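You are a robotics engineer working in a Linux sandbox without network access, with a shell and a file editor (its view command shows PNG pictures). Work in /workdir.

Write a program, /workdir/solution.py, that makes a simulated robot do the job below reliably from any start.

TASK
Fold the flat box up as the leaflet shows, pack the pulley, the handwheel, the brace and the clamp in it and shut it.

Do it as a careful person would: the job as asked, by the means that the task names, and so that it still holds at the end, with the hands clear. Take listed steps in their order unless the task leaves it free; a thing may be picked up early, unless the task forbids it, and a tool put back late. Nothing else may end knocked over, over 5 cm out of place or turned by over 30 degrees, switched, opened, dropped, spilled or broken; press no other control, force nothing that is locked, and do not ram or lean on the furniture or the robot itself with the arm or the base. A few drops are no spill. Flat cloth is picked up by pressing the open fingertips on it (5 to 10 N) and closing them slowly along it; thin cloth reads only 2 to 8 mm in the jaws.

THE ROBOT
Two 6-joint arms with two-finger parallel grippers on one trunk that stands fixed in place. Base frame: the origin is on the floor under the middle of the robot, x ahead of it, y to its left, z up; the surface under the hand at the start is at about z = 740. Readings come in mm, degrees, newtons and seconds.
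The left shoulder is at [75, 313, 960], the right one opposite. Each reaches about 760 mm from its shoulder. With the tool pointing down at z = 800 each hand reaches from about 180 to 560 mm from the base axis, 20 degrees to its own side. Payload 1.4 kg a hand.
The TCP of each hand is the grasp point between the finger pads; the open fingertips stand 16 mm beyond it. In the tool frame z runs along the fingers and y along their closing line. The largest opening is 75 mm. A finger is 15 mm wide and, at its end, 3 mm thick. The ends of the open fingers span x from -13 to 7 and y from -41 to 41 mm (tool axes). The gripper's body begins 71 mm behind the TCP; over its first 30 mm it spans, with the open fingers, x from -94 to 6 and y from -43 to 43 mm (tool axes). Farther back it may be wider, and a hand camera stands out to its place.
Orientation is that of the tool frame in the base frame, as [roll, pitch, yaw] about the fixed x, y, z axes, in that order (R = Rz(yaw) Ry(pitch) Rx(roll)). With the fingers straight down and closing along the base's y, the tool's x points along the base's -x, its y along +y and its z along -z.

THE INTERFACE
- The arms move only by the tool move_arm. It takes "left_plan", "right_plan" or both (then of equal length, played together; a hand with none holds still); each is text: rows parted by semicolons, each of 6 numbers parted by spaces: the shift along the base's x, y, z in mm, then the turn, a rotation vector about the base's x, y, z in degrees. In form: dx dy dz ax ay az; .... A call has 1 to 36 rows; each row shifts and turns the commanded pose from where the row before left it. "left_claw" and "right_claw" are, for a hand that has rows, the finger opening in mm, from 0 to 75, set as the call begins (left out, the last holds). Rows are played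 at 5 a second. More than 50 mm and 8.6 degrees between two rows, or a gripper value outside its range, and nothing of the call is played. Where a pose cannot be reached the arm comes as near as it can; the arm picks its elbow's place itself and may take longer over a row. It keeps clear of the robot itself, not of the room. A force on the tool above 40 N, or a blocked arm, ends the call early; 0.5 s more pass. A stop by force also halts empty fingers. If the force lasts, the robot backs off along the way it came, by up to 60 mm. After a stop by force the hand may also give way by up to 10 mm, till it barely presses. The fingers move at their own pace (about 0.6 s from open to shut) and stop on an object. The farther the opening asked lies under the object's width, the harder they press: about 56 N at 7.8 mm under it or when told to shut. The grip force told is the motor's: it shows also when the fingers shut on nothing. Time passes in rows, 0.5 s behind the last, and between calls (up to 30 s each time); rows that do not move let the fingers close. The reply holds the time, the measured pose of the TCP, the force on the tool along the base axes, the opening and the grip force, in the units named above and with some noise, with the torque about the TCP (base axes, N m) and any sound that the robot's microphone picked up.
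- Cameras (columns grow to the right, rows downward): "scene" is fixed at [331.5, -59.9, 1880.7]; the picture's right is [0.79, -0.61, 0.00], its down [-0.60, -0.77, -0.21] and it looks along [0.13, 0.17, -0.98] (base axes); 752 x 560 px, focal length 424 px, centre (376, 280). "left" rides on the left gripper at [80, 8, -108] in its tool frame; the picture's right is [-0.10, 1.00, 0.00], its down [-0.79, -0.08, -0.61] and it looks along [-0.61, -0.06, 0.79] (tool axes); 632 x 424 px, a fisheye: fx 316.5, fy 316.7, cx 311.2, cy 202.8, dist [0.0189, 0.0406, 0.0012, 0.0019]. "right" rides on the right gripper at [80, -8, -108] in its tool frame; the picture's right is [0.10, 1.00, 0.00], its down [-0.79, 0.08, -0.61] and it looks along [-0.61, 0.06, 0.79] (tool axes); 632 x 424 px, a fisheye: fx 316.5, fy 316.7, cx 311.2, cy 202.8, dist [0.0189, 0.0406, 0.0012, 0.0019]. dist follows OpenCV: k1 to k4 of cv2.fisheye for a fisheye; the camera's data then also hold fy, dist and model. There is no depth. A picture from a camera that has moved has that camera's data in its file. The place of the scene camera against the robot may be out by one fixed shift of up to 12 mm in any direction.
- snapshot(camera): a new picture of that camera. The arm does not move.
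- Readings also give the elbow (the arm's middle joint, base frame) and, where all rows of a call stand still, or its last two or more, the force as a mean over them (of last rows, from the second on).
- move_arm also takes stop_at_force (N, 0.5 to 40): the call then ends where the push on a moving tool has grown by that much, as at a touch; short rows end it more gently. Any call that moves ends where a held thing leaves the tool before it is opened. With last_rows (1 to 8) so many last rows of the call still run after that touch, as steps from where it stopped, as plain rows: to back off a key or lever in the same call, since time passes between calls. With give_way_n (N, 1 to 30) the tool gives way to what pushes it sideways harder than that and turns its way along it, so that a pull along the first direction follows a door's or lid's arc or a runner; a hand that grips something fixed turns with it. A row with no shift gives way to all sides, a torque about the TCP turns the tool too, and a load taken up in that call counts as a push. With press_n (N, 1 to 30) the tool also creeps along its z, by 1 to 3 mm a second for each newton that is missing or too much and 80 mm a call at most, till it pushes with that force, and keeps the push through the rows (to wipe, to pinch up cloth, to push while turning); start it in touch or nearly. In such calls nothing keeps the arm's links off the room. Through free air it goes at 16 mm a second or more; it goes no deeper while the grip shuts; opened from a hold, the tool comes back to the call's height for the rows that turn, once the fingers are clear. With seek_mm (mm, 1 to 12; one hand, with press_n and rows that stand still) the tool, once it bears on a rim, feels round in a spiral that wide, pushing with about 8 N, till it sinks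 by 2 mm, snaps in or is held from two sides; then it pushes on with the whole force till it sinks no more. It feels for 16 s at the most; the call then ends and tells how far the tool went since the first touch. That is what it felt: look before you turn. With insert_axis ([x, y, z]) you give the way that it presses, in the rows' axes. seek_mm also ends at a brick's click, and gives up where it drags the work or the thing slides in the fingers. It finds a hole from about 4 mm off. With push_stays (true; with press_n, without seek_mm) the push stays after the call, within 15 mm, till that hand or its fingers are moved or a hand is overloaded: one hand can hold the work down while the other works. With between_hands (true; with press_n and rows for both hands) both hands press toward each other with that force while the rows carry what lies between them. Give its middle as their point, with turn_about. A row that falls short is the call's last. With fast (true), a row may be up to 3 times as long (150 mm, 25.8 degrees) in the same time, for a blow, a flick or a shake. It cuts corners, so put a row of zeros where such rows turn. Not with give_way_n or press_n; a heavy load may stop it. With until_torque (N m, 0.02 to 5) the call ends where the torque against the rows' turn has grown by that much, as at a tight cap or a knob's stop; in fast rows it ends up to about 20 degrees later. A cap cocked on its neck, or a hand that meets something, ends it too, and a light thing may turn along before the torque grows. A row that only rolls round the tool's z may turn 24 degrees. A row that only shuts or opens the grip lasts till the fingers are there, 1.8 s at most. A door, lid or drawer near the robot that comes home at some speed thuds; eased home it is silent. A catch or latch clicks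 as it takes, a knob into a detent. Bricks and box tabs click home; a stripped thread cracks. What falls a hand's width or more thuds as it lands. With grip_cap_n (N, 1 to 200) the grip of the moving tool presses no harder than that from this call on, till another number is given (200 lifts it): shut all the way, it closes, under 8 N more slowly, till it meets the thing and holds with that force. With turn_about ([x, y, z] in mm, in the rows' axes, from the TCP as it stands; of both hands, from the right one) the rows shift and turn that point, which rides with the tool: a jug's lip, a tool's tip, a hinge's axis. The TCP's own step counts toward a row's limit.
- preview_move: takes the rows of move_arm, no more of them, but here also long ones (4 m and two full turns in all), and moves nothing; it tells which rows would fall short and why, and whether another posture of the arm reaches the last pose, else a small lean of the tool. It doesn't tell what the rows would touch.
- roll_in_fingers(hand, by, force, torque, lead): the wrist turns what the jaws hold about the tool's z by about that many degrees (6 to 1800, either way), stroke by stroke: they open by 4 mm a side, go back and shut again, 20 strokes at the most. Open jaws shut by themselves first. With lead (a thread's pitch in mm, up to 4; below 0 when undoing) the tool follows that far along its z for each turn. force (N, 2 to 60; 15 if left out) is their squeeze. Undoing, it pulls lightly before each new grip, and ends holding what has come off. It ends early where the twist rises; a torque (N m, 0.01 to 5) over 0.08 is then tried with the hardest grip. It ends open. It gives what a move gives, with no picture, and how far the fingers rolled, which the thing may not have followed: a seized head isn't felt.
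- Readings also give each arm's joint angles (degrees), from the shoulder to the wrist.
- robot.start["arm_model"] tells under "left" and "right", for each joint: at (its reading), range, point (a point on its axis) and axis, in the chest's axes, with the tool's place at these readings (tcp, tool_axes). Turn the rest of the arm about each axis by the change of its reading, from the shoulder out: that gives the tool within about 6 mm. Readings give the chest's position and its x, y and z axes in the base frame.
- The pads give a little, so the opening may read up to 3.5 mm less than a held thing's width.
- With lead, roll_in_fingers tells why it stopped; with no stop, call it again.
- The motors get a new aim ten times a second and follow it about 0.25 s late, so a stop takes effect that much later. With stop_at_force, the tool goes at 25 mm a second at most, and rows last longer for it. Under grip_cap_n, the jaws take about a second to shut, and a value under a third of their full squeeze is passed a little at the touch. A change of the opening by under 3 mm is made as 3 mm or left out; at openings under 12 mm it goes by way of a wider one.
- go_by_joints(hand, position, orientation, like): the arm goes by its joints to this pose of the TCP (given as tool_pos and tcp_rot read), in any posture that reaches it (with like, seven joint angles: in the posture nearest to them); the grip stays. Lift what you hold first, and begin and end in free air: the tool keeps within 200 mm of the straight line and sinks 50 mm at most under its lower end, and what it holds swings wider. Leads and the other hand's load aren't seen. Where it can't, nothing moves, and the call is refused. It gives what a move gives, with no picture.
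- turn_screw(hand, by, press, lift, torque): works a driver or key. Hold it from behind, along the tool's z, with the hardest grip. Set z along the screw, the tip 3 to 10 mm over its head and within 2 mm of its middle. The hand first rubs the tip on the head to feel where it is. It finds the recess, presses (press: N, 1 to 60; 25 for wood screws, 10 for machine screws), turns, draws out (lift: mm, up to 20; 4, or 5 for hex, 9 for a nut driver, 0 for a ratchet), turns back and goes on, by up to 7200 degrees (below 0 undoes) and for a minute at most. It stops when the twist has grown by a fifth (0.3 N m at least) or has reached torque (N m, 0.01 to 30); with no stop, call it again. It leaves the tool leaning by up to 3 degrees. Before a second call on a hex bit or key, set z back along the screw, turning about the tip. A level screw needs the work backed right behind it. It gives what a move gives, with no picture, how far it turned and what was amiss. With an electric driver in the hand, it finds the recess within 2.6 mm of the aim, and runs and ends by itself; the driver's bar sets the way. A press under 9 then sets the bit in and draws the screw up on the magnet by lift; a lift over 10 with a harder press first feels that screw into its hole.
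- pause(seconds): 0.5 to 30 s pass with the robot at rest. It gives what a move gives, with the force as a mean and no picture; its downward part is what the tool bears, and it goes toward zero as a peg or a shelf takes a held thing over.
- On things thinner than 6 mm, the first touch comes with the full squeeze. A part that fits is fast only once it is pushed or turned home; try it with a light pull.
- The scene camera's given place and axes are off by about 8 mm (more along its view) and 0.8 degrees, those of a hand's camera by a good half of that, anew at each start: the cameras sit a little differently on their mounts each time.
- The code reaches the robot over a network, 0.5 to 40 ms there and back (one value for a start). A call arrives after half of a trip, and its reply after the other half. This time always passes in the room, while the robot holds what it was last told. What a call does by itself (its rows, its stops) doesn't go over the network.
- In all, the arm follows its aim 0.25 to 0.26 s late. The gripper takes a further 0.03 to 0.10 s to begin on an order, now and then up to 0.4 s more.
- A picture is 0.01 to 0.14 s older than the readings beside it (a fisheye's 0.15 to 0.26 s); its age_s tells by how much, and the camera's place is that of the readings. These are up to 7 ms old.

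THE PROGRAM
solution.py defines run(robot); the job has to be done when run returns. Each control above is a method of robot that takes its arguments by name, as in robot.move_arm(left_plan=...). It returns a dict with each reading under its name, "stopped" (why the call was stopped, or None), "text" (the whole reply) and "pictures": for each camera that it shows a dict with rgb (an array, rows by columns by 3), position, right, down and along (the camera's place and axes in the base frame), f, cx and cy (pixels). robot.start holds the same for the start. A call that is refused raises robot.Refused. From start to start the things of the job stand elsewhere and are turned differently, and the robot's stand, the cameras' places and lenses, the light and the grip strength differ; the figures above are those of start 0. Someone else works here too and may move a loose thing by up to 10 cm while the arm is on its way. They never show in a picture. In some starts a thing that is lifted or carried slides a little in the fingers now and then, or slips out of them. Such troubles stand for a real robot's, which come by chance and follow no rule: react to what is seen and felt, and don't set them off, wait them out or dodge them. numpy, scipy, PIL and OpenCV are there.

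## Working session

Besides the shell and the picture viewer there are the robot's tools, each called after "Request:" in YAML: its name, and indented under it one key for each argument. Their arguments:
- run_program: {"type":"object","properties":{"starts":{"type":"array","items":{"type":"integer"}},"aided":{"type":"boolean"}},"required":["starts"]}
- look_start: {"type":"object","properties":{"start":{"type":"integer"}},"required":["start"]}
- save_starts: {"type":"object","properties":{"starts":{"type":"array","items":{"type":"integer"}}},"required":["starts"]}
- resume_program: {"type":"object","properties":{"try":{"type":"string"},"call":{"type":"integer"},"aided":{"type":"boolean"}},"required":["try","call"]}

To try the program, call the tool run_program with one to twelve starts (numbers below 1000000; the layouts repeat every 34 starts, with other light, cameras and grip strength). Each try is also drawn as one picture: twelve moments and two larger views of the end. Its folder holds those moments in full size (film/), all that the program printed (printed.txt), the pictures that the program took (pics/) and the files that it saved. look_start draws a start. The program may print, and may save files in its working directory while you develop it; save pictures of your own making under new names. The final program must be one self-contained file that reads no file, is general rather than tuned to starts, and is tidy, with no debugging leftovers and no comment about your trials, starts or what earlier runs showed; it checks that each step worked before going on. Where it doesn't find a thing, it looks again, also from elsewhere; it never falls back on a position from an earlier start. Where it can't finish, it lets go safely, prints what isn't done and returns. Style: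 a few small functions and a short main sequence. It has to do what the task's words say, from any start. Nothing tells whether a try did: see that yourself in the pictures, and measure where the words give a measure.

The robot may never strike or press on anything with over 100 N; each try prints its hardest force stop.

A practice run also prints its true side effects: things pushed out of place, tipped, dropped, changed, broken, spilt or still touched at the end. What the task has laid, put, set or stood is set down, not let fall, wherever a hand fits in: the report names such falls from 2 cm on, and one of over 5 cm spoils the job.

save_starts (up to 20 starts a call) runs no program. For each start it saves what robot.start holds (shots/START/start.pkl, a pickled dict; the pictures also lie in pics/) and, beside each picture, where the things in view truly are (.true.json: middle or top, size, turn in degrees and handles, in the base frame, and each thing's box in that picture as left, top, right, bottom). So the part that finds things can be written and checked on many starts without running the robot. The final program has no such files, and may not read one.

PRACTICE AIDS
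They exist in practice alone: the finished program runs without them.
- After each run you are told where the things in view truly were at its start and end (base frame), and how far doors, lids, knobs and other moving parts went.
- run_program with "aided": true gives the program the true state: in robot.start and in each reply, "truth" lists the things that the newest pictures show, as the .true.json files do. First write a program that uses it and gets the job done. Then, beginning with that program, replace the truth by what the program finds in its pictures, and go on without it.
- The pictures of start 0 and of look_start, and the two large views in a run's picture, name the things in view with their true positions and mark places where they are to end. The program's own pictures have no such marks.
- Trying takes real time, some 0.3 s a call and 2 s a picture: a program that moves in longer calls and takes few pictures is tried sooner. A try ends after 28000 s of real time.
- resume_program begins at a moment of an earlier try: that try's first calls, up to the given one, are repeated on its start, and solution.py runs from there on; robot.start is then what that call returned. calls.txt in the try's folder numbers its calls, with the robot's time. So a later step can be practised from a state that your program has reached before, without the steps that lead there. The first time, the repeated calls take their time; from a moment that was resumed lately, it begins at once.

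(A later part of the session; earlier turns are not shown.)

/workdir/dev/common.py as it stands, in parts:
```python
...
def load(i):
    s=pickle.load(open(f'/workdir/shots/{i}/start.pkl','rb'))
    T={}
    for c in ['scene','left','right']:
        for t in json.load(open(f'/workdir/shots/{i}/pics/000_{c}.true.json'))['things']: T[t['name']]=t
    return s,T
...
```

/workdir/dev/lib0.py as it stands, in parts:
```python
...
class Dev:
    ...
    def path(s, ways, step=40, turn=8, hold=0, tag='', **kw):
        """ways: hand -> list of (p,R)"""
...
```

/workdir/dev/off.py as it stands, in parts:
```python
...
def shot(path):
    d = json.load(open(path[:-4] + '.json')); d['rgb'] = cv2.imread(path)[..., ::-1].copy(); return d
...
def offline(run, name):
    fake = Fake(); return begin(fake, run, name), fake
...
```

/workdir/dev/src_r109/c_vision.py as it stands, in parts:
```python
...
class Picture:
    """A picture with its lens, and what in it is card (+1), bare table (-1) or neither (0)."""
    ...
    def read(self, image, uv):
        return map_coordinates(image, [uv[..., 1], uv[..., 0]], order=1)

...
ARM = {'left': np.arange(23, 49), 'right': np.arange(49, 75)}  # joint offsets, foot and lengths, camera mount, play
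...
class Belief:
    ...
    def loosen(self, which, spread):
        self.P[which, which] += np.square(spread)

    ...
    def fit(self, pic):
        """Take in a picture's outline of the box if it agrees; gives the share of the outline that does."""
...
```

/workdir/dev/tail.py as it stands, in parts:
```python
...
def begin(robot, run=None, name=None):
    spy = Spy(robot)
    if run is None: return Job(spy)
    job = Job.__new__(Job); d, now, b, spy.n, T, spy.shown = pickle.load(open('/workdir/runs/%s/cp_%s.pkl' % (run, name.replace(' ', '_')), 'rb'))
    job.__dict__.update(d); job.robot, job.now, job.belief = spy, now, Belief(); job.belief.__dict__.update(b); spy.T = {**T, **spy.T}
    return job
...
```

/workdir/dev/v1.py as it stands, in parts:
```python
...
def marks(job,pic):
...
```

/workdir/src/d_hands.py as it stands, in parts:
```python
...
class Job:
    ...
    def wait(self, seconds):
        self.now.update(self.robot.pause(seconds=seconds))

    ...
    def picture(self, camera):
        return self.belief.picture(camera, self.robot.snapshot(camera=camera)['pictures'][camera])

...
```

```bash
cd /workdir && cat src/h_walls.py src/i_lid.py
```

```text
# ---------------------------------------------------------------- ears and the double front wall

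FRONT = Plane((0, 0), (0, 1), -1, 0)  # the left hand's plane, its camera toward the robot


def bend(job, name, at, top, rest, early=0):
    """Takes a panel by its faces and swings it to the top angle, from which it springs back to the rest angle.

    at(angle, back) is the right hand's touch on the panel, drawn back by so much.
    """
    if job.box.fold[name] > 20:
        with suppress(Failed):
            job.look('right', {name: range(0, 100, 5)})
    angle = max(job.box.fold[name], 0)
    job.belief.expect({name: rest / 2}, 15)  # the best guess if it gets away
    job.move('right', [at(angle, 52), at(angle)], step=14)
    job.move('right', [at(max(angle, early))], 0, hold=3)
    need(1 < job.width('right') < 5, f'the {name} is not in the fingers')
    swung = job.move('right', [at(a) for a in np.linspace(max(angle, early), top, 17)[1:]], hold=1)
    trace(job, name, 'top', job.robot.changes(), job.robot.place())  # dev
    need(swung and 1 < job.width('right') < 5, f'the {name} has not followed the fingers')
    job.wait(10)
    job.move('right', [at(a) for a in np.linspace(top, rest, 8)[1:]])
    job.move('right', [at(rest), at(rest), at(rest, 56)], 30, step=15)
    job.belief.expect({name: rest - 2}, 4)
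    job.belief.loosen(PLACE, [3, 3, 1])


def fold_ear(job, name):
    """Swings an ear inward about its upright hinge while the left hand holds the blank down."""
    side, point, (_, half), _ = PANELS[name]
    end = np.sign(point[0])

    def swing(lean, early, stand, heading):
        T = rot(-end * Y, max(job.box.fold[side], stand) - 88)

        def at(angle, back=0):
            reach = [0.1 * end * back, 0, 29 + back] + 42 * half * rot(Z, end * half * angle) @ Y
            return Touch([96.5 * end, 81 * half, 1.5] + T @ reach,
                         T @ rot(Z, end * half * max(angle, early)) @ rot(end * X, lean) @ upright(heading))
        return at
    away = -10 if name == 'near front ear' else 0  # the lean that takes the gripper past the left hand
    options = sorted(product((0, -10, 10, -20, 20), (0, 15, 30), (80, 90), (90, -90)),
                     key=lambda o: abs(o[0] - away) / 20 + o[1] / 30 + o[2] / 15)
    option = job.choose('right', options, lambda *o: [swing(*o)(0, 52), swing(*o)(85, 56), *map(swing(*o), range(0, 153, 19))], 4)
    job.home('right')
    held = pin(job, *((-65 * end, -170) if half < 0 else (0, -100)), 12, 42)
    at, early = swing(*option), option[1]
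    job.approach('right', at(job.box.fold[name], 52), 60)
    bend(job, name, at, *((154, 94) if half > 0 else (146, 85)), early)
    unpin(job, held)
    job.belief.loosen(ANGLES[FOLDS.index(side)], 2)


# the planes in which each hand may take a wall by its faces: the near side wall, and the double front wall
HOLDS = {'right': [((96.5, 50), (1, 0), 1, lean) for lean in (-30, -20, -10, 0)],
         'left': [((x, -80.7), (0, -1), 1, lean) for lean, x in product((0, -12, -24, -32, -39), (0, 25, 50))]}


def wall_touches(*plane):
    """The touches by which a hand comes down to a wall, holds it, and leaves it."""
    return [Plane(*plane)(x, z, 0) for x, z in ((10, 80), (10, 18), (0, 18), (6, 80))]


def hold_wall(job, hand, plane=None):
    """Takes a wall by its faces; gives the touch."""
    above, beside, touch, _ = wall_touches(*plane or job.choose(hand, HOLDS[hand], wall_touches))
    job.approach(hand, above, 56)
    job.move(hand, [beside, touch], step=14)
    job.move(hand, [touch], 0, hold=3)
    thinnest, thickest = (1, 5) if hand == 'right' else (6, 14)
    need(thinnest < job.width(hand) < thickest, 'the wall is not in the fingers')
    return touch


def let_wall_go(job, hand, touch):
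    job.move(hand, [touch])
    job.move(hand, [touch, touch, touch.by(62 * Z)], 40, step=14)


def carry(job, hand, goal):
    """Lifts the box a little by a wall and sets it down at a pose, or as near to it as one hold allows."""
    def poses(share):
        here = job.belief.x[PLACE]
        return np.linspace(here, here + share * np.r_[(goal - here)[:2], wrap(goal[2] - here[2])], 7)

    def touches(share, plane):
        return [job.riding(touch, pose) for touch in wall_touches(*plane) for pose in poses(share)[::3]]
    job.home(OTHER[hand])
    share, plane = job.choose(hand, product((1, 0.6, 0.35), HOLDS[hand]), touches, 3)
    touch, way = hold_wall(job, hand, plane), poses(share)
    job.move(hand, [job.riding(touch.by(15 * Z), pose) for pose in way], step=12, turn=4, hold=1)
    job.belief.x[PLACE] = way[-1]
    let_wall_go(job, hand, touch)
    job.belief.loosen(PLACE, [5, 5, 3])
    job.look(hand)


def sweep_up(job, hand, wall, raised, under, top):
    """Slips shut fingers under a flat panel while the other hand raises the box, and sweeps the panel up to an angle.

    under(angle, out) is the fingers' touch under the panel, so far out toward its edge.
    """
    holder, outside = OTHER[hand], under(0, 45)
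    job.approach(hand, outside.by(60 * Z), 0)
    job.move(hand, [outside.by(20 * Z)], step=14, other=[raised])
    job.move(hand, [outside, under(0)], step=12)
    job.move(hand, [under(4), under(8)], other=[wall, wall.pushing(0, 0, -14)])
    trace(job, 'under', job.robot.changes(), job.robot.place())  # dev
    job.move(hand, [under(angle) for angle in np.linspace(8, top, 13)[1:]], step=14, hold=1)
    trace(job, 'sweep', job.robot.changes(), job.robot.place())  # dev
    job.wait(10)
    job.move(hand, [*(under(k * top) for k in (0.85, 0.7, 0.55, 0.4)), under(0.3 * top, 35)], step=14)
    let_wall_go(job, holder, wall)
    job.home(holder)
    job.belief.loosen(PLACE, [4, 4, 1.5])


def raise_front(job):
    """Sweeps the front panel upright, so that it stays half way up."""
    def under(angle, out=0):
        c, s = np.cos(np.radians(angle)), np.sin(np.radians(angle))
        return FRONT(-84 - (80 + out) * c, max((80 + out) * s - 3 * c, 0) + 8 * c * c, 55 - angle / 15, 0, (2 * s, 2 * s * c))
    if job.box.fold['front'] < 35:
        wall = hold_wall(job, 'right')
        sweep_up(job, 'left', wall, wall.by(42 * Z), under, 95)
        job.hover('left', job.view('left', (0, -90), (0, 180, 30, 150)))
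        job.belief.loosen(ANGLES[[FOLDS.index('rim'), FOLDS.index('inner')]], 3)
        job.look('left', {'front': range(0, 95, 5)})
        job.home('left')
    need(job.box.fold['front'] > 35, 'the front wall does not stay up')


def on_inner(at, wall, angle, along, pitch, width, push, inward=0):
    """The touch of the inner finger on the inner wall, along from the top of the front wall, at these angles of both."""
    wall, angle = np.radians([wall, angle])
    normal = np.array([np.sin(angle), np.cos(angle)])
    y, z = [-84 - 48.5 * np.cos(wall) - along * np.cos(angle), 3 + 48.5 * np.sin(wall) + along * np.sin(angle)] - 3 * normal
    return at(y, z, pitch, width / 2, push * normal + [inward, 0])


ROLL = [[(65, 70, 36, 48, 30, 1)],
        [(70, 75, 36, 46, 46, 1)] * 2,
        [(72, 77, 36, 45, 62, 1)] * 2,
        [(90, 95, 42, 45, 62, 4), (90, 120, 41, 42, 62, 6), (88, 145, 39, 38, 62, 6)],
        [(82, 160, 38, 34, 62, 6), (78, 177, 37, 28, 52, 6)],
        [(78, 200, 36, 18, 42, 7, 2)],
        [(80, 225, 35, 10, 33, 7, 5)]]


def seat_tabs(job, at, heard):
    """Squeezes the inner wall against the outer one, and strokes it down with less and less squeeze till its tabs click."""
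    job.move('left', [at(-52, 10, 0, 18)], 36, step=8)
    job.move('left', [at(-60, 10, 0, 13), at(-66, 12, -4, 10), at(-76, 17, -8, 5)], 0, step=8, hold=3)
    if 6 < job.width('left') < 14:
        job.move('left', [at(-76, 22, 0, 5)], 0, cap=14, hold=3)
        for squeeze, z in ((14, 18), (10, 15), (7, 12), (4, 9)):
            if job.clicks == heard:
                job.move('left', [at(-76, z, 0, 5, (0, -squeeze))], 0, cap=squeeze, step=2, hold=3)
    job.move('left', [at(-61, 12, 0, 20)], 40, hold=3)


def press_rim(job):
    """Presses on the top of the double wall with the back of a finger."""
    touch = FRONT(-38, 36, 48)
    job.hover('left', touch.by(45 * Z), 0, 80)
    job.move('left', [touch, touch.pushing(0, 0, -20)], step=8, hold=2)
    trace(job, 'rim', job.push('left'), job.clicks, job.robot.changes(), job.robot.place())  # dev
    job.move('left', [touch, touch.by(45 * Z)])


def roll_front(job):
    """Rolls the inner wall over the ears and down into the box, and presses it till its tabs click."""
    wall, angle, heard = hold_wall(job, 'right'), job.box.fold['front'], job.clicks
    at = job.plane('left', lambda at: [at(-76, 17, -8, 5), at(-52, 10, 0, 18), at(-61, 80, 0, 20)])
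    first = on_inner(at, angle, angle, 36, 50, 30, 0)
    job.approach('left', first.by([0, -45, 5]), 30)
    job.move('left', [first.by([0, -30, -6]), first])
    for stage in ROLL:
        job.move('left', [on_inner(at, *place) for place in stage], stage[-1][4], step=8)
        trace(job, 'roll', job.robot.changes(), job.robot.place())  # dev
    job.move('left', [at(-66, 21, 3, 11, (2, -4))], 22, step=8)
    for _ in range(6):
        seat_tabs(job, at, heard)
        job.move('left', [at(-61, 80, 0, 20)], step=20)
        press_rim(job)
        if job.clicks > heard:
            break
        job.move('left', [at(-61, 80, 0, 20), at(-61, 12, 0, 20)], 40, step=14)
    let_wall_go(job, 'right', wall)
    job.home('right')
    need(job.clicks > heard, 'the tabs of the front wall have not clicked')
    job.belief.expect({'front': 90, 'rim': 90, 'inner': 90, 'near front ear': 90, 'far front ear': 90, 'near side': 89, 'far side': 89}, 1.5)
    job.hover('left', job.view('left', (0, -60), (0, 180, 30, 150)))
    job.belief.loosen(PLACE, [4, 4, 1.5])
    job.look('left')


# ---------------------------------------------------------------- back wall and lid

def lid_point(back, lid, along):
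    """y and z of the point of the lid that lies along from its hinge, with back wall and lid at these angles."""
    a, b = np.radians([back, back + lid])
    return np.array([84 + 48 * np.cos(a) + along * np.cos(b), 1.5 + 48 * np.sin(a) + along * np.sin(b)])


def look_at_lid(job):
    """Looks at back wall and lid from the side; gives how far the lid is from lying shut."""
    job.belief.loosen(PLACE, [3, 3, 1])
    job.hover('right', job.view('right', (30, 110), (180, 210, 150, 240), 240), 75)
    job.look('right', {'back': range(0, 95, 5), 'lid': range(-5, 100, 5)})
    return 180 - job.box.fold['back'] - job.box.fold['lid']


def raise_lid(job):
    """Sweeps the lid up with the back wall, so far that both stay well off the table."""
    def sweep(at):
        def under(angle, out=0):
            y, z = lid_point(min(0.84 * angle, 90), max(0.16 * angle, angle - 90), 173 + out)
            return at(y, z + max(7 - angle, 0), -52)
        return under
    if job.box.fold['back'] < 30:
        at = job.plane('right', lambda at: [sweep(at)(0, 45).by(60 * Z), *map(sweep(at), range(0, 121, 20))])
        job.home('right')
        wall, tip = hold_wall(job, 'left'), rot(X, 10)
        sweep_up(job, 'right', wall, Touch(wall.point + [0, -3, 2], tip @ wall.R), sweep(at), 120)
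        job.belief.expect({'back': 42, 'lid': 10}, 6)
        look_at_lid(job)
    need(job.box.fold['back'] > 30, 'the back wall does not stay up')


def astride(job, name, folds, point, way, camera):
    """The touch with a panel between the fingers at these folds; point and the tool's axes are given on the flat blank."""
    origin, R = Box([0, 0, 0, *{**job.box.fold, **folds}.values()]).frames[name]
    return Touch(origin + R @ point - TABLE * Z, R @ np.c_[camera, np.cross(way, camera), way])


def bend_on_lid(job, name, swing, options, top, rest):
    """Bends a panel of the raised lid, in the best of some ways, while the left hand holds the box."""
    job.home('right')
    wall = hold_wall(job, 'left')
    look_at_lid(job)
    at = swing(*job.choose('right', options, lambda *o: [swing(*o)(0, 52), swing(*o)(rest, 35), *map(swing(*o), np.linspace(0, top, 6))]))
    job.hover('right', at(job.box.fold[name], 52), 60)
    bend(job, name, at, top, rest)
    let_wall_go(job, 'left', wall)


def fold_wing(job, name):
    """Swings a wing inward, taken from the lid's upper end; the lid is raised meanwhile as the arm needs it."""
    end = np.sign(PANELS[name][1][0])

    def swing(tilt, rise):
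        def at(angle, back=0):
            folds = {name: angle, 'back': job.box.fold['back'] + 5 + rise * min(angle / 93, 1)}
            return astride(job, name, folds, [119.5 * end, 253 + back, 0], -R @ Y, -end * R @ X)
        R = rot(Z, -end * tilt)
        return at
    bend_on_lid(job, name, swing, product((10, 20, 0) if end > 0 else (30, 20, 45, 10), (0, 15, 35)), 155, 93)


def fold_flap(job):
    """Bends the flap part way in, and lowers the lid a little for the last of it."""
    def swing(tilt, flip):
        def at(angle, back=0):
            folds = {'flap': angle, 'back': job.box.fold['back'] - max(angle - 58, 0) / 2.5}
            return astride(job, 'flap', folds, [0, 304 + back, 0], -R @ Y, flip * R @ X)
        R = rot(Z, tilt)
        return at
    bend_on_lid(job, 'flap', swing, product((0, 15, -15, 30, -30), (1, -1)), 100, 58)
    job.home('right')


def behind_lid(at, back, lid, along, pitch=50, force=(0, 0)):
    """The touch of the upper of the open fingers on the lid's outside."""
    slope = np.radians(back + lid)
    y, z = lid_point(back, lid, along) + 4 * np.array([np.sin(slope), -np.cos(slope)])
    return at(y, z - 1, -pitch, -37.5, force)


def bracing(at, push):
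    """The touch with the lower finger high on the back wall, where the upper one keeps the lid two thirds down."""
    return at(87, 40, -37, 37.5, (-push, -1))


def on_corner(at, lid, flap, push=0):
    """The touch of the half open left fingers astride the lid's front edge, one tip on the lid and one on the flap."""
    c, s = np.cos(np.radians(90 + lid + flap)), np.sin(np.radians(90 + lid + flap))
    y, z = lid_point(90, lid, 158) + [25 * c + 1.5 * s, 25 * s - 1.5 * c]
    pitch = np.degrees(np.arcsin(25 / 32 * np.sin(np.radians(flap)))) + lid - 90
    return at(y, z, max(pitch, 8), -16, (push, -1))


def on_lid(at, lid, pitch, push):
    """The touch of the farther of the half open left fingers on the lid."""
    y, z = lid_point(90, lid, 131)
    return at(y, z + 1, pitch, 16, (0, -push))


def lower_lid(job):
    """Pushes the back wall upright and the lid well down while the left fingers stop the box; gives the right hand's plane."""
    back, lid = job.box.fold['back'], job.box.fold['lid']
    stages = [(back, lid, 135, 50), (50, 5, 120, 50), (60, 10, 105, 50), (75, 12, 90, 50), (85, 15, 80, 50),
              (90, 22, 75, 50), (90, 35, 72, 46), (90, 48, 69, 41)]

    def way(at):
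        return [behind_lid(at, max(a, back), max(b, lid), along, pitch) for a, b, along, pitch in stages] + [bracing(at, 0)]
    at = job.plane('right', lambda at: [way(at)[0].by([0, 60, 10]), *way(at)[::2]])
    stop = FRONT(-86, 36, 50)
    job.approach('left', stop.by([0, -45, 40]), 0)
    job.move('left', [stop.by(-12 * Y), stop])
    job.hover('right', way(at)[0].by([0, 70, 0]), 75)
    job.move('right', way(at), step=8, hold=1)
    trace(job, 'low', job.robot.changes(), job.robot.place())  # dev
    job.move('left', [stop.by(-50 * Y)])
    job.belief.expect({'back': 88, 'lid': 58, 'near back ear': 90, 'far back ear': 90}, 4)
    job.belief.loosen(PLACE, [2, 5, 1.5])
    job.belief.loosen(ANGLES[FOLDS.index('flap')], 5)
    return at


def tuck_in(job):
    """Lowers the lid, bends its flap inward with a left finger, tucks it in and presses the lid home."""
    behind = lower_lid(job)
    job.hover('left', FRONT(-135, 135, 35), 32)
    job.look('left')
    job.move('right', [bracing(behind, 1)], hold=1)
    trace(job, 'brace', job.robot.changes(), job.robot.place())  # dev
    at = job.plane('left', lambda at: [on_corner(at, 70, 120, 7), on_lid(at, 81, -5, 2), on_lid(at, 91, -8, 6)])
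    corners = [on_corner(at, lid, job.box.fold['flap']) for lid in (50, 57, 64, 70)]
    job.move('left', [corners[0].by([0, -35, 10]), *corners], step=8, hold=1)
    trace(job, 'take', job.robot.changes(), job.robot.place())  # dev
    for flap, push in ((78, 2), (100, 5), (120, 7)):
        job.move('left', [on_corner(at, 70, flap, push)], step=5, hold=1, other=[bracing(behind, push)])
        trace(job, 'die', job.robot.changes(), job.robot.place())  # dev
    job.move('left', [on_corner(at, 75, 115, 7), on_corner(at, 79.5, 108, 5)], step=4, hold=1)
    need(job.push('left')[2] > -12, 'the flap does not go in')
    trace(job, 'tuck', job.robot.changes(), job.robot.place())  # dev
    job.move('left', [on_lid(at, 80, 25, 2), on_lid(at, 80, 10, 2), on_lid(at, 81, -5, 2)], step=6, hold=1)
    trace(job, 'out', job.robot.changes(), job.robot.place())  # dev
    job.move('left', [on_lid(at, 91, -8, 6)], step=4, hold=1)
    trace(job, 'home', job.robot.changes(), job.robot.place())  # dev
    job.wait(10)
    job.move('right', [bracing(behind, 0).by(shift) for shift in ([0, 8, 5], [0, 50, 70])], step=12)
    job.move('left', [on_lid(at, 88, -8, 0), on_lid(at, 88, 0, 0).by([0, -30, 60])], step=8)
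    job.belief.expect({'back': 88, 'lid': 92, 'flap': 88, 'near wing': 90, 'far wing': 90}, 3)


def press_lid(job):
    """Presses on the front of a lid that is tucked in."""
    touch = FRONT(-55, 51, 30)
    job.home('right')
    job.hover('left', touch.by(50 * Z), 0)
    job.move('left', [touch, touch.pushing(0, 0, -8)], step=6, hold=8)
    job.move('left', [touch, touch.by(50 * Z)])


def shut(job):
    """Shuts the lid, and sees that it stays shut."""
    for rounds_left in (2, 1, 0):
        job.home('left')
        gape = look_at_lid(job)
        trace(job, 'gape', round(gape, 1), job.robot.folds().get('back', 0) + job.robot.folds().get('lid', 0))  # dev
        if gape < 1.5 or not rounds_left:
            break
        (press_lid if gape < 12 else tuck_in)(job)
    need(gape < 5, 'the lid does not stay shut')
```

```bash
cd /workdir && cat src/j_pack.py src/k_main.py; echo -----; cat dev/tail.py dev/all.py dev/mk.sh
```

```text
# ---------------------------------------------------------------- packing

# a part seen from above, as a test on points x + iy around its middle
SHAPES = {
    'pulley': lambda z: abs(z) < 21,
    'handwheel': lambda z: abs(z) < 19.5 + 2.5 * np.cos(6 * np.angle(z)),
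    'brace': lambda z: (np.maximum(abs(z.real), abs(z.imag)) < 20) & (z.real + z.imag < 7),
    'clamp': lambda z: (abs(z) < 13) | (abs(z.real) < 23) & (abs(z.imag) < 3.5),
    'on edge': lambda z: (abs(z.real) < 21) & (abs(z.imag) < 10),
}
# where a part may be taken: the point between the fingers, their closing direction, its tolerance, the width
GRIPS = {
    'pulley': [((0, 0, 0), angle, 7, 42) for angle in range(0, 180, 15)],
    'handwheel': [((0, 0, 0), angle, 12, 40) for angle in (30, 90, 150)],
    'brace': [((0, -15, 0), 0, 10, 40), ((-15, 0, 0), 90, 10, 40)],
    'clamp': [((0, 0, 0), 90, 30, 26), ((0, 0, 0), 0, 4, 46)],
    'on edge': [((0, 0, 0), 90, 20, 18)],
}
BEDS = {'pulley': (-42, 29), 'handwheel': (42, 29), 'brace': (44, -25), 'clamp': (-42, -25)}


class Sighting(NamedTuple):
    score: float
    shape: str
    middle: tuple
    turn: float


def sighting(job, part):
    """What the left hand's camera shows of a part near where it was last seen."""
    pic, near, grid = job.picture('left'), job.parts[part], np.arange(-80, 81.0)
    z, colour = grid[:, None] + 1j * grid, coloured_like(pic, part)
    layers = [np.dstack([near[0] + z.real, near[1] + z.imag, np.full(z.shape, TABLE + h)]) for h in (5, 21)]
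    seen = np.minimum(*(pic.read(colour, job.belief.project(pic, layer)) for layer in layers))

    def match(name, turn):
        shape = SHAPES[name](z[50:-50, 50:-50] * np.exp(-1j * np.radians(turn))).astype(np.float32)
        _, score, _, (j, i) = cv2.minMaxLoc(cv2.matchTemplate(seen, 2 * shape - 1, cv2.TM_CCORR))
        return Sighting(score / shape.sum() - 0.15 * (name != part), name, (near[0] + i - 50, near[1] + j - 50), turn)
    best = max(match(name, turn) for name in (part, 'on edge') for turn in range(0, 360, 3))
    trace(job, part, np.round(best.score, 2), best.shape, np.round(best.middle), best.turn, job.robot.T.get(part, {}).get('centre'))  # dev
    if best.score < 0.3:
        return None
    job.parts[part] = best.middle
    return best


def look_near(job, part):
    spot = job.spot(job.parts[part])[:2]
    job.hover('left', job.view('left', spot, job.heading('left', spot) + np.array([0, -30, 30])), 75)
    return sighting(job, part)


def find_part(job, part):
    """Looks at a part where it was last seen, and if it is not there, wherever its colour shows."""
    last = job.parts[part]
    elsewhere = (spot for pic in lookouts(job, 'left')
                 for spot in sorted(spots_of(job.belief, pic, part), key=lambda spot: np.linalg.norm(spot - last))[:1])
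    for job.parts[part] in chain([last], elsewhere):
        seen = look_near(job, part)
        if seen:
            return seen
    job.parts[part] = last
    raise Failed(f'the {part} is not to be seen')


def plan_grip(job, part, seen):
    """The touches that take a part and set it level on its bed in the box, and its width between the fingers."""
    here, turn = job.spot(seen.middle), seen.turn - job.box.yaw
    others = np.array([job.spot(place) for name, place in job.parts.items() if name != part])

    def touches(point, angle, width, tilt, heading):
        lies, laid, R = rot(Z, turn), rot(Z, heading - angle), upright(angle) @ rot(Y, -tilt)
        return [Touch(here + lies @ point + (8 + tilt / 12) * Z, lies @ R),
                Touch([*BEDS[part], 9 + tilt / 12] + laid @ point / 2, laid @ R)]
    options = []
    for (point, along, tolerance, width), off, flip in product(GRIPS[seen.shape], (0, 0.5, -0.5, 1, -1), (90, -90)):
        angle = along + off * tolerance + flip
        twist = abs(wrap(turn + angle - job.heading('left', here[:2])))
        fingers = [here + rot(Z, turn) @ (point + rot(Z, angle) @ Y * k * (width / 2 + 12)) for k in (1, -1)]
        crowded = sum(np.maximum(34 - np.linalg.norm(others - finger, axis=1), 0).sum() for finger in fingers)
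        cost = 15 * abs(off) + twist / 5 + 100 / tolerance + 10 * crowded
        options += [(cost + 1.5 * tilt + heading / 2, (point, angle, width, tilt, heading))
                    for tilt, heading in product((0, 10, 20, 30, 40), (90, 110)) if twist < 115]
    best = job.choose('left', [option for _, option in sorted(options)],
                      lambda *option: [touch.by(z * Z) for touch in touches(*option) for z in (0, 62)], 9)
    return *touches(*best), best[2]


def packed(job, part):
    x, y, _ = job.spot(job.parts[part])
    return abs(x) < 80 and -62 < y < 68


def take_part(job, part, seen):
    """Grips a part that may be moved meanwhile; gives the touches at which it is taken and to be laid."""
    for _ in range(4):
        before = seen.middle
        job.hover('left', plan_grip(job, part, seen)[0].by(55 * Z), 75, 75)
        seen = sighting(job, part)
        need(seen, f'the {part} has gone')
        if np.hypot(*np.subtract(seen.middle, before)) < 8:
            break
    take, lay, width = plan_grip(job, part, seen)
    job.move('left', [take.by(55 * Z), take.by(20 * Z), take], width + 22, step=12, hold=1)
    job.move('left', [take], 0, hold=3)
    if abs(job.width('left') - width) > 8:
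        job.move('left', [take, take, take.by(55 * Z)], 75)
        raise Failed(f'the {part} is not in the fingers')
    return take, lay


def set_down(job, touch):
    job.move('left', [touch.by(60 * Z), touch.by(15 * Z), touch], hold=1)
    trace(job, 'laid', job.width('left'), job.push('left'))  # dev
    job.move('left', [touch], job.width('left') + 12, hold=3)
    job.move('left', [touch.by(60 * Z)], step=15)


def pack(job, part):
    """Takes a part from wherever it lies and sets it down in the box, unless it is seen to lie there."""
    for _ in range(3):
        seen = find_part(job, part)
        if packed(job, part):
            return
        take, lay = take_part(job, part, seen)
        job.move('left', [take.by(55 * Z)], step=12)
        try:
            job.hover('left', lay.by(60 * Z), height=80)
        except Failed:
            job.hover('left', take.by(60 * Z), height=80)
            set_down(job, take)
            raise
        need(job.width('left') > 10, f'the {part} has slipped out of the fingers')
        with suppress(Failed):
            job.look('left')
        job.parts[part] = job.box(*BEDS[part], 0)[:2]
        set_down(job, lay)
    raise Failed(f'the {part} does not get into the box')


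def check_packing(job):
    for part in PARTS:
        pack(job, part)


# ---------------------------------------------------------------- the job

FIRST = Place(345, -200, 180, 60)
INSIDE = Place(410, -200, 180, 172)
EARS = Place(365, -220, 180, 92, tuple((x, -235) for x in (-40, 0, 40, 90)))
LEFT = Place(360, -80, 180, 92, ((-40, 440), (40, 440)))
TURNED = Place(458, -80, 131, 110, give=(0.12, 1, 0.13))
STEPS = [(None, survey), (None, pull_clear), (FIRST, calibrate_left),
         (FIRST, fold_side, 'far side'), (INSIDE, fold_side, 'near side'),
         *((EARS, fold_ear, f'{end} {half} ear') for half in ('front', 'back') for end in ('far', 'near')),
         (EARS, raise_front), (LEFT, roll_front), (LEFT, raise_lid),
         (TURNED, fold_wing, 'far wing'), (TURNED, fold_wing, 'near wing'), (LEFT, fold_flap), (LEFT, press_rim),
         *((LEFT, pack, part) for part in PARTS), (LEFT, check_packing), (LEFT, shut)]


def bring(job, place):
    """Brings the box to a place unless it is there."""
    if place not in job.places:
        job.places[place] = free_pose(job, place)
    for _ in range(6):
        miss = job.places[place] - job.belief.x[PLACE]
        if abs(miss[0]) < 14 and abs(miss[1]) < 30 and abs(wrap(miss[2])) < 8:
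            return
        if job.box.fold['near side'] > 65:
            carry(job, 'left' if job.box.fold['inner'] > 80 else 'right', job.places[place])
        else:
            slide(job, job.places[place])
    raise Failed('the box does not get to its place')


def withdraw(job):
    """Lets go of what the hands hold or press, and takes them clear of the box."""
    for hand in ('right', 'left'):
        p, R = job.reading(hand)
        if p[2] < TABLE + 150 or job.width(hand) > 1 and job.grip(hand) > 3:
            grip = {hand + '_claw': min(job.width(hand) + 20, 75), 'grip_cap_n': 200}
            job.play({hand: [(p, R)] * 3 + [(p - 45 * R[:, 2] + 25 * Z, R)]}, 12, 8, 0, **grip)
    for hand in SIDE:
        with suppress(Failed):
            job.home(hand, 240)
    for hand in SIDE:
        job.home(hand, 240)


def attempt(job, place, step, *what):
    """Does a step; after a mishap it clears the hands, finds the box anew and tries again."""
    trouble = None
    for _ in range(5):
        try:
            if trouble:
                withdraw(job)
                find_box(job)
            if place:
                bring(job, place)
            return step(job, *what)
        except (Failed, job.robot.Refused) as mishap:
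            trouble = mishap
            print(f'{title(step, *what)}: {trouble}')
            trace(job, 'MISHAP', title(step, *what), trouble, job.robot.changes(), job.robot.place())  # dev
    raise Failed(trouble)


def title(step, *what):
    return ' '.join([step.__name__.replace('_', ' '), *what])


def run(robot):
    job, todo = Job(robot), list(STEPS)
    try:
        while todo:
            attempt(job, *todo[0])
            todo.pop(0)
    except Failed:
        print('Not done:', ', '.join(title(*step[1:]) for step in todo))
    try:
        withdraw(job)
    except (Failed, robot.Refused) as trouble:
        print('The hands are not clear:', trouble)
-----


# ================= development harness
import pickle, time
np.set_printoptions(precision=1, suppress=True, linewidth=200)
_LOG = open('log.txt', 'w'); _V = open('moves.txt', 'w')
TRUE = {'front': 'front wall', 'rim': 'wall top', 'inner': 'inner wall', 'back': 'back wall', 'lid': 'lid', 'flap': 'lid flap', 'near side': 'right side', 'far side': 'left side',
        'near wing': 'right lid wing', 'far wing': 'left lid wing', 'near front ear': 'right front ear', 'far front ear': 'left front ear', 'near back ear': 'right back ear', 'far back ear': 'left back ear'}
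class Spy:
    def __init__(s, robot): s.r = robot; s.start = robot.start; s.n = 0; s.T = {}; s.shown = {}; s.log = []; s.take(robot.start); s.Refused = robot.Refused
    def take(s, rep):
        new = {t['name']: t for t in rep.get('truth', [])}; s.T.update(new); s.t = rep.get('time_s', getattr(s, 't', 0))
        if 'flat box' in new: s.new = new
    def __getattr__(s, name):
        if name.startswith('_') or name == 'new': raise AttributeError(name)
        def call(**k):
            rep = getattr(s.r, name)(**k); s.n += 1; s.take(rep); return rep
        return call
    def folds(s): return {k: s.T['flat box ' + v]['now'] for k, v in TRUE.items() if 'flat box ' + v in s.T}
    def place(s):
        if not hasattr(s, 'new'): return np.zeros(3)
        b = s.new['flat box']; c = complex(*b['centre'][:2]); M = {'right side': 96.5, 'left side': -96.5, 'front wall': -84j, 'back wall': 84j}
        P = np.array([(v, complex(*s.new['flat box ' + n]['pivot'][:2])) for n, v in M.items() if 'flat box ' + n in s.new] + [(0, c)])
        if len(P) < 4: return np.array([c.real, c.imag, b['yaw']])
        m = P.mean(0); e = np.sum((P[:, 1] - m[1]) * np.conj(P[:, 0] - m[0])); e /= abs(e); c = m[1] - e * m[0]
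        return np.array([c.real, c.imag, np.degrees(np.angle(e))])
    def changes(s):
        ch = {k: round(v) for k, v in s.folds().items() if abs(v - s.shown.get(k, 0)) > 1.5}; s.shown.update(ch); return ch or ''
def trace(job, *a):
    for f in (_LOG, _V): print(job.robot.n, *a, file=f, flush=True)
def trace_move(job, ways):
    import sys
    f = sys._getframe(2)
    while f.f_code.co_name in ('move', 'fly', 'hover', 'home', 'play', 'approach'): f = f.f_back
    extra = [l.strip()[:110] for l in job.now['text'].split('\n') if 'reach' in l or 'heard' in l]; ch = job.robot.changes()
    for h in ways:
        q, qa = ik(h, *job.reading(h))[0], ik(h, *job.aim[h])[0]
        job.robot.log.append((job.robot.n, f.f_code.co_name, h, q, qa, job.now[h + '_contact_force'], job.tip(h)))
        print(job.robot.n, f.f_code.co_name, h[0], job.tip(h).round().astype(int), 'F', job.push(h).round().astype(int), 'w', job.width(h), 'g', round(job.grip(h)), (job.now['stopped'] or '')[:70], extra or '', ch, file=_V, flush=True)
    if job.now['stopped'] or any('reach' in e for e in extra): print(job.robot.n, f.f_code.co_name, 'STOP', (job.now['stopped'] or '')[:70], extra or '', file=_LOG, flush=True)
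def trace_look(job, what):
    e = job.belief.x[:3] - job.robot.place(); e[2] = wrap(e[2]); F = job.robot.folds()
    print(job.robot.n, 'look', what, job.belief.x[:3], 'err', e, {k: (round(v), round(F[k])) for k, v in job.box.fold.items() if k in F and abs(v - F[k]) > 3} or '', file=_V, flush=True)
def checkpoint(job, name):
    spy = job.robot
    pickle.dump(({**{k: v for k, v in job.__dict__.items() if k not in ('robot', 'now', 'belief')}, 'places': {tuple(k): v for k, v in job.places.items()}}, {k: v for k, v in job.now.items() if k != 'pictures'}, {k: v for k, v in job.belief.__dict__.items() if k != 'made'}, spy.n, spy.T, spy.shown), open('cp_%s.pkl' % name.replace(' ', '_'), 'wb'))
    pickle.dump(spy.log, open('log.pkl', 'wb'))
    trace(job, '== %s t=%.0f' % (name, spy.t), spy.place(), {k: round(v) for k, v in spy.folds().items() if abs(v) > 3})
def begin(robot, run=None, name=None):
    spy = Spy(robot)
    if run is None: return Job(spy)
    job = Job.__new__(Job); d, now, b, spy.n, T, spy.shown = pickle.load(open('/workdir/runs/%s/cp_%s.pkl' % (run, name.replace(' ', '_')), 'rb'))
    job.__dict__.update(d); job.robot, job.now, job.belief = spy, now, Belief(); job.belief.__dict__.update(b); spy.T = {**T, **spy.T}
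    return job
def brief(v): return v if isinstance(v, str) else [brief(u) for u in v] if np.iterable(v) else round(float(v), 2) if 0 < abs(v) < 1 else round(float(v))
def trace_choice(job, hand, best):
    import sys
    name = sys._getframe(2).f_code.co_name
    if name not in ('view', 'drag') or best[0] < 5: print(job.robot.n, 'choose', name, hand[0], brief(best[1]), round(best[0]), file=_V, flush=True)
def guarded(job, *steps):
    try:
        for name, step in steps: step(); checkpoint(job, name)
    except Failed as e: trace(job, 'FAILED', e); checkpoint(job, 'failed')
def go(job, after=None, until=None):
    names = [title(*s[1:]) for s in STEPS]; todo = STEPS[names.index(after) + 1 if after else 0:names.index(until) + 1 if until else None]
    job.__dict__.setdefault('places', {})
    try:
        for s in todo: attempt(job, *s); checkpoint(job, title(*s[1:]))
        trace(job, 'ALL DONE')
    except Failed as e: trace(job, 'FAILED', e); checkpoint(job, 'failed')
    except Exception:
        import traceback; trace(job, 'CRASH', traceback.format_exc())
    try: withdraw(job)
    except Failed as e: trace(job, 'HANDS NOT CLEAR', e)
def run(robot):
    go(begin(robot))
cd /workdir; cat src/*.py dev/tail.py "$@" > solution.py; python3 -m py_compile solution.py
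```

```bash
cd /workdir && ls runs | tail -5; ls runs/113* | head -20; cat dev/v1.py; cat dev/sum.py; cat dev/off.py | head -60
```

```text
113_start222
113_start223
113_start224
113_start233
113_start236
runs/113_start206:
calls.txt
cp_calibrate_left.pkl
cp_check_packing.pkl
cp_fold_ear_far_back_ear.pkl
cp_fold_ear_far_front_ear.pkl
cp_fold_ear_near_back_ear.pkl
cp_fold_ear_near_front_ear.pkl
cp_fold_flap.pkl
cp_fold_side_far_side.pkl
cp_fold_side_near_side.pkl
cp_fold_wing_far_wing.pkl
cp_fold_wing_near_wing.pkl
cp_pack_brace.pkl
cp_pack_clamp.pkl
cp_pack_handwheel.pkl
cp_pack_pulley.pkl
cp_press_rim.pkl
cp_pull_clear.pkl
cp_raise_front.pkl
exec(open('/workdir/dev/off.py').read())
def marks(job,pic):
    b=job.belief; im=np.ascontiguousarray(pic.data['rgb'][..., ::-1]).copy()
    uv,outward,H=b.outline(pic,b.x); shift,found=pic.card_edges(uv,outward,np.full(len(uv),3.5))
    inside, outside, blue_in, blue_out = (pic.read(layer, uv + k * outward) for layer in (pic.kind, pic.blue) for k in (-3, 4))
    telling = (inside != 0) & (outside != 0) & ((inside < 0) | (outside > 0) | (blue_out > blue_in + 12))
    for (u,v),s,f,t in zip(uv,shift,found,telling):
        cv2.circle(im,(int(u+.5),int(v+.5)),2,(0,200,0) if f and abs(s)<1.5 else (0,0,255) if t else (255,100,0),-1)
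    k=np.dstack([(pic.kind*100+128).astype(np.uint8)]*3)
    return np.hstack([im,k])
if __name__=='__main__' and len(sys.argv)>3:
    job,fake=offline(sys.argv[1],sys.argv[2]); out=[]
    for n in sys.argv[3:]:
        fake.path=glob.glob('runs/%s/pics/%s_*.png'%(sys.argv[1],n))[0]; cam=fake.path.split('_')[-1][:-4]
        pic=job.picture(cam)
        if cam=='scene': job.belief.search([pic],range(0,360,3))
        x0=job.belief.x.copy(); ok=job.belief.match(pic,{}); print(n,ok,job.belief.told,job.belief.x[:3],job.belief.x[ARM['left']][:20])
        if cam!='scene': out.append(marks(job,pic))
    cv2.imwrite('view/o.jpg',np.vstack(out))
import sys, glob, re, ast
# summary of runs: python3 dev/sum.py 094 [more]
for pat in sys.argv[1:]:
  for d in sorted(glob.glob('/workdir/runs/%s*' % pat)):
    try: L = open(d + '/log.txt').read().split('\n')
    except Exception: print(d, 'no log'); continue
    last = [l for l in L if '==' in l][-1:] or ['']
    t = re.search(r't=(\d+)', last[0]); F = re.search(r'\{.*\}', last[0])
    F = ' '.join('%s=%d' % (''.join(w[0] for w in k.split()) if ' ' in k else k, v) for k, v in ast.literal_eval(F[0]).items()) if F else ''
    print(d.split('/')[-1], 'DONE' if any('ALL DONE' in l for l in L) else 'NOT DONE', t and t[1], F)
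    for i, l in enumerate(L):
        if re.search('MISHAP|FAILED|STOP', l): print('    ', l[:170])
        if 'CRASH' in l: print('\n'.join(L[i:][-5:]))
"""offline helpers: exec'd after the sources"""
import glob, json, pickle, os, sys
os.chdir('/tmp')
for f in sorted(glob.glob('/workdir/src/*.py')): exec(open(f).read())
exec(open('/workdir/dev/tail.py').read())
os.chdir('/workdir')
_LOG = _V = sys.stdout
def shot(path):
    d = json.load(open(path[:-4] + '.json')); d['rgb'] = cv2.imread(path)[..., ::-1].copy(); return d
class Fake:
    Refused = Exception; start = {}
    def snapshot(s, camera): return {'pictures': {camera: shot(s.path)}}
def offline(run, name):
    fake = Fake(); return begin(fake, run, name), fake
def overlay(job, pic, name='view/o.jpg'):
    im = np.ascontiguousarray(pic.data['rgb'][..., ::-1]); im = cv2.resize(im, None, fx=2, fy=2)
    for u, v in job.belief.project(pic, job.box.rims()[0]): cv2.circle(im, (int(2 * u + 1), int(2 * v + 1)), 1, (0, 0, 255), -1)
    cv2.imwrite(name, im); return im
```

```bash
cd /workdir && grep -n "" runs/113_start224/moves.txt | sed -n '/== raise lid/,$p' | cut -c1-220 | head -70; cat > dev/v2.py <<'E'
exec(open('/workdir/dev/off.py').read())
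job,fake=offline('113_start224','raise lid')
for p in sorted(glob.glob('runs/113_start224/pics/*_left.png')):
    pic=Picture('left',shot(p)); print(p[-12:], pic.joints)
print(job.belief.x[ARM['left']])
E
python3 dev/v2.py
```

```text
348:271 == raise lid t=752 [ 348.  -80. -179.] {'front': 89, 'rim': 89, 'inner': 90, 'back': 43, 'lid': 13, 'near side': 89, 'far side': 89, 'near front ear': 90, 'far front ear': 90, 'near back ear': 91, 'far back ear':
349:272 carry r [104 420 185] F [ 1  0 -2] w 74.6 g 0   
350:272 choose carry l [1, [[50, -81], [0, -1], 1, -12]] 7
351:273 hold_wall l [ 50 -91  79] F [ 0  0 -1] w 55.6 g 0   
352:274 look left 0.94/0.5 [361.8 -83.5 179.8] err [13.4 -3.5 -1. ] 
353:275 hold_wall l [ 50 -80  16] F [-1  1  0] w 55.6 g 0   
354:276 hold_wall l [ 50 -80  17] F [ 0  2 -2] w 8.6 g 56   
355:277 carry l [-123  -96   30] F [ 7 -4  2] w 8.6 g 56   
356:278 let_wall_go l [ 51 -81  18] F [-7 -2 -2] w 8.6 g 56   
357:279 let_wall_go l [ 51 -81  79] F [8 3 0] w 39.5 g 0   
358:280 look left 0.97/0.5 [455.3 -78.5 130.9] err [15.9 -4.5 -0.9] 
359:280 choose hold_wall l [[50, -81], [0, -1], 1, -12] 9
360:281 hold_wall l [ 46 -91  82] F [-9 -3  0] w 55.6 g 0   
361:282 look left 0.94/6 [465.1 -84.2 131. ] err [ 25.7 -10.2  -0.8] 
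362:283 hold_wall l [ 53 -81  17] F [-9 -3 -1] w 55.6 g 0   
363:284 hold_wall l [ 54 -80  17] F [1 1 0] w 8.6 g 56   {'inner': 92}
364:285 look_at_lid r [125 130 239] F [0 2 0] w 74.6 g 0   
365:286 look right 0.99/0.5 [455.3 -80.2 131. ] err [14.3 -7.2 -1. ] 
366:286 choose bend_on_lid r [30, 0] 9
367:287 bend_on_lid r [-121  204  187] F [ 0 -1 -2] w 59.8 g 0   
368:288 bend r [-119  179  141] F [ 1  0 -1] w 59.8 g 0   
369:289 bend r [-119  178  140] F [-1 -2 -1] w 2.1 g 56   
370:290 bend r [-67 167 144] F [ 0  1 -2] w 2.1 g 56   {'lid': 19, 'far wing': 152}
371:290 far wing top  [443. -73. 133.]
372:292 bend r [-92 153 154] F [0 0 0] w 2.1 g 56   {'lid': 16, 'far wing': 92}
373:293 bend r [-92 182 202] F [0 1 1] w 29.9 g 0   {'lid': 13}
374:294 let_wall_go l [ 39 -85  26] F [ -1  -1 -14] w 8.6 g 56   
375:295 let_wall_go l [ 54 -81  78] F [4 1 0] w 39.5 g 0   {'rim': 87}
376:295 == fold wing far wing t=815 [438. -72. 132.] {'front': 89, 'rim': 87, 'inner': 92, 'back': 43, 'lid': 13, 'near side': 89, 'far side': 89, 'far wing': 91, 'near front ear': 90, 'far front ear': 90, 'near back ear
377:296 bend_on_lid r [-188  429  182] F [ 0 -1 -1] w 29.9 g 0   
378:296 choose hold_wall l [[50, -81], [0, -1], 1, -12] 8
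379:297 hold_wall l [ 50 -91  79] F [-8 -2  0] w 55.6 g 0   
380:298 look left 0.81/0.5 [456.4 -76.6 131.4] err [18. -5. -1.] 
381:299 hold_wall l [ 60 -82  18] F [-9  0 -4] w 55.4 g 0   
382:300 hold_wall l [ 56 -80  14] F [-4  0  0] w 8.6 g 56   
383:301 look_at_lid r [125 132 239] F [-1  2 -1] w 74.6 g 0   
384:302 look right 0.92/0.5 [456.9 -81.5 131.6] err [11.9 -4.5 -1.4] {'lid': (9, 13), 'far wing': (88, 91)}
385:302 choose bend_on_lid r [10, 0] 27
386:303 bend_on_lid r [118 208 235] F [-1  2 -2] w 59.8 g 0   
387:304 bend_on_lid r [118 206 186] F [-1  0 -1] w 59.8 g 0   
388:305 bend r [121 179 142] F [ 0 -1 -2] w 59.8 g 0   
389:306 bend r [120 180 141] F [-2  0 -1] w 2.1 g 56   
390:307 bend r [ 69 171 146] F [-1  2  0] w 2.1 g 56   {'flap': -16, 'near wing': 152}
391:307 near wing top  [444. -75. 133.]
392:309 bend r [ 94 157 155] F [ 1 -3  2] w 2.1 g 56   {'flap': -4, 'near wing': 93}
393:310 bend r [ 93 187 201] F [-1  0  1] w 29.9 g 0   {'near wing': 90}
394:311 let_wall_go l [ 55 -81  15] F [-4  0  0] w 8.6 g 56   
395:312 let_wall_go l [ 54 -80  77] F [9 3 1] w 39.5 g 0   
396:312 == fold wing near wing t=869 [447. -81. 132.] {'front': 89, 'rim': 86, 'inner': 93, 'back': 42, 'lid': 13, 'flap': -4, 'near side': 89, 'far side': 89, 'near wing': 90, 'far wing': 91, 'near front ear': 90, 'far 
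397:313 carry r [-181  430  184] F [ 1  0 -1] w 29.9 g 0   
398:313 choose carry l [1, [[50, -81], [0, -1], 1, -12]] 7
399:314 hold_wall l [ 52 -90  76] F [-7 -2  1] w 56.4 g 0   
400:315 look left 0.94/0.5 [466.5 -88.5 131.2] err [19.5 -7.5 -1.4] {'rim': (90, 86), 'lid': (9, 13), 'flap': (0, -4), 'far wing': (87, 91)}
401:316 hold_wall l [ 77 -82  66] F [3 2 3] w 56.4 g 0  ['left hand out of reach, approached as far as the arm can: row 5 (row 5: joint 4 at its end (1 is at the should'] 
402:317 hold_wall l [ 63 -86  76] F [ 0  0 -1] w 56.4 g 0  ["left hand out of reach, approached as far as the arm can: row 5 (row 5: the arm can't take that pose from this"] 
403:317 MISHAP fold flap the left hand does not get through  [447.  -81.  132.5]
404:318 withdraw l [ 65 -86  87] F [-2  0 -2] w 74.6 g 0  ['left hand out of reach, approached as far as the arm can: row 5 (row 5: joint 4 at its end (1 is at the should'] 
405:319 withdraw l [ 599 -240  182] F [ 0 -3  2] w 74.6 g 0   
406:320 search scene 1.24
407:320 look scene 1.00/0.5 [460.8 -86.  131.3] err [13.8 -5.  -0.7] {'rim': (90, 86), 'lid': (9, 13), 'flap': (0, -4), 'far wing': (88, 91)}
408:320 choose carry l [1, [[0, -81], [0, -1], 1, -24]] 6
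409:321 hold_wall l [ -6 -93  89] F [ 0  0 -2] w 56.4 g 0   
410:322 look left 0.42/3 [460.8 -86.  131.3] err [13.8 -5.  -1.2] {'rim': (90, 86), 'lid': (9, 13), 'flap': (0, -4), 'far wing': (88, 91)}
411:322 MISHAP fold flap the box is not as expected  [447.  -81.  132.5]
412:323 withdraw l [ 21 -96 140] F [7 1 0] w 74.6 g 0   
413:324 withdraw l [ 595 -242  179] F [ 1 -4  0] w 74.6 g 0   
414:325 search scene 1.26
415:325 look scene 1.00/0.5 [460.8 -86.  131.3] err [13.8 -5.  -0.7] {'rim': (90, 86), 'lid': (9, 13), 'flap': (0, -4), 'far wing': (88, 91)}
416:325 choose carry l [1, [[0, -81], [0, -1], 1, -24]] 6
417:326 hold_wall l [ -2 -91  86] F [-9 -3  0] w 56.4 g 0   
000_left.png [ 19.9  19.2 138.6  37.3 107.2   2.7]
068_left.png [57.7 43.8 60.7 76.1 90.   0.5]
070_left.png [ 42.7  39.   70.9  69.9  68.9 -82.1]
073_left.png [ 67.   40.4  67.2  72.5 105.5  74.4]
075_left.png [ 52.1  35.8 105.8   7.5  63.3 -30.7]
128_left.png [ 38.7  56.8  66.3  31.5  55.3 -44.5]
177_left.png [ 43.7  24.5 124.1   3.7  57.5 -40.3]
193_left.png [ 32.   43.8  89.1  26.1  51.4 -52.6]
209_left.png [ 44.1  43.2  92.2  17.6  56.9 -41. ]
225_left.png [ 44.1  43.6  90.6  18.4  56.6 -41.1]
243_left.png [ 24.6  42.4 107.7   4.6  38.1  34.4]
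255_left.png [57.2 46.4 62.  67.2 86.2 52.3]
271_left.png [  5.7  36.3 115.8  25.4  36.6   6.8]
299_left.png [49.2 33.6 83.7 68.4 85.4 46.1]
301_left.png [38.1 47.8 70.8 67.7 85.4 34.9]
321_left.png [46.3 31.6 98.2 48.6 94.  42.3]
327_left.png [ 32.4  65.4  37.8  71.8  82.7 -19.4]
329_left.png [ 31.4  64.9  37.8  70.7  82.1 -20.2]
346_left.png [ 31.5  67.4  33.5  74.1  82.2 -19.9]
365_left.png [ 31.4  67.1  34.7  73.4  82.3 -19.3]
372_left.png [ 31.9  67.5  33.2  60.   79.3 -18.5]
377_left.png [ 31.9  66.4  36.   58.9  79.2 -18.5]
382_left.png [ 31.6  66.1  36.7  57.6  79.1 -18.7]
387_left.png [ 32.   70.3  28.3  64.1  79.4 -18.6]
[ 1.4 -0.3  0.2 -6.   3.8  4.5 -9.5 -0.   1.9  0.2 -0.2  0.3 -0.2 -0.5 -2.7 -5.4  3.2 -0.   0.2 -0.3 -0.1 -0.1 -0.  -0.   0.2  0. ]
```

```bash
cd /workdir && cat > dev/v2.py <<'E'
exec(open('/workdir/dev/v1.py').read().split("if __name__")[0])
out=[]
for n in ('321','327','329','346','365','372','377','382','387'):
    job,fake=offline('113_start224','fold wing near wing' if n>'340' else 'raise lid')
    fake.path=glob.glob('runs/113_start224/pics/%s_left.png'%n)[0]
    b=job.belief
    if n>'322': b.x[:3]=[460.8,-86,131.3] if n>'350' else [456.9,-81.5,131.6] if n>'340' else [455.3,-80.2,131]
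    pic=job.picture('left'); x0,P0=b.x.copy(),b.P.copy(); res=[]
    for d in range(-10,11,2):
        b.x,b.P=x0.copy(),P0.copy(); b.x[ARM['left'][23]]+=d; b.loosen(ARM['left'][20:],[.3,.3,1,2,2,2]); s=b.fit(pic); res.append((s,d,b.x.copy()))
    s,d,b.x=max(res,key=lambda r:r[0]); print(n,pic.joints,round(s,2),d,b.x[:3],b.x[ARM['left'][20:]],json.load(open(fake.path[:-4]+'.json')).get('age_s'))
    if n in('365','372'): out.append(marks(job,pic))
cv2.imwrite('view/o.jpg',np.vstack(out))
E
python3 dev/v2.py; grep -n "" runs/113_start224/calls.txt | sed -n '314,324p' | cut -c1-600
```

```text
321 [46.3 31.6 98.2 48.6 94.  42.3] 0.95 -10 [362.9 -84.2 179.5] [ 0.1 -0.3  1.  -1.8  0.6 -0.4] 0.197
327 [ 32.4  65.4  37.8  71.8  82.7 -19.4] 0.99 -2 [456.  -80.2 130.9] [ 0.1  0.   0.6 -0.8  0.3 -0.1] 0.207
329 [ 31.4  64.9  37.8  70.7  82.1 -20.2] 0.99 -10 [458.9 -81.9 130.3] [ 0.2 -0.4  0.5  0.5  0.2 -0.7] 0.215
346 [ 31.5  67.4  33.5  74.1  82.2 -19.9] 1.0 -10 [462.5 -84.2 130.7] [ 0.2 -0.2  0.5 -2.3 -0.3 -0.6] 0.228
365 [ 31.4  67.1  34.7  73.4  82.3 -19.3] 0.94 -8 [466.4 -90.3 130.3] [ 0.1 -0.1  1.  -1.1 -0.4 -1.2] 0.21
372 [ 31.9  67.5  33.2  60.   79.3 -18.5] 0.9 2 [464.3 -88.9 130.7] [ 0.1 -0.5 -2.4 -0.4 -1.1 -1.1] 0.22
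377 [ 31.9  66.4  36.   58.9  79.2 -18.5] 0.98 -4 [465.9 -89.8 130.5] [ 0.1 -0.4 -1.3 -1.  -1.1 -1. ] 0.212
382 [ 31.6  66.1  36.7  57.6  79.1 -18.7] 0.98 -8 [466.5 -90.3 130.4] [ 0.1 -0.3 -0.2 -2.2 -1.2 -1. ] 0.226
387 [ 32.   70.3  28.3  64.1  79.4 -18.6] 0.9 0 [461.7 -90.2 131.1] [-0.1 -0.6 -3.6 -3.7 -2.3 -1.2] 0.208
314:314 874.9 s move_arm
315:315 874.9 s snapshot
316:316 876.6 s move_arm
317:317 878.1 s move_arm
318:318 879.9 s move_arm
319:319 885.6 s move_arm
320:320 885.6 s snapshot
321:321 892.6 s move_arm
322:322 892.6 s snapshot
323:323 896.6 s move_arm
324:324 902.3 s move_arm
```

```bash
cd /workdir && cat > dev/x1.py <<'E'
def run(robot):
    job = begin(robot, '113_start224', 'fold wing near wing')
    job.belief.x[:3] = [460.8, -86, 131.3]
    job.now.update(robot.start)
    x0, P0 = job.belief.x.copy(), job.belief.P.copy()
    for k in range(4):
        job.belief.x, job.belief.P = x0.copy(), P0.copy()
        pic = job.picture('left')
        job.belief.loosen(ARM['left'][20:], [.3, .3, 1, 2, 2, 2])
        s = job.belief.fit(pic); s = job.belief.fit(pic)
        print(k, pic.joints, job.now['left_joint angles'], round(s, 2), job.belief.x[:3], job.belief.x[ARM['left'][20:]])
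        job.wait(0.5)
E
sh dev/mk.sh dev/x1.py
```

```text
(no output)
```

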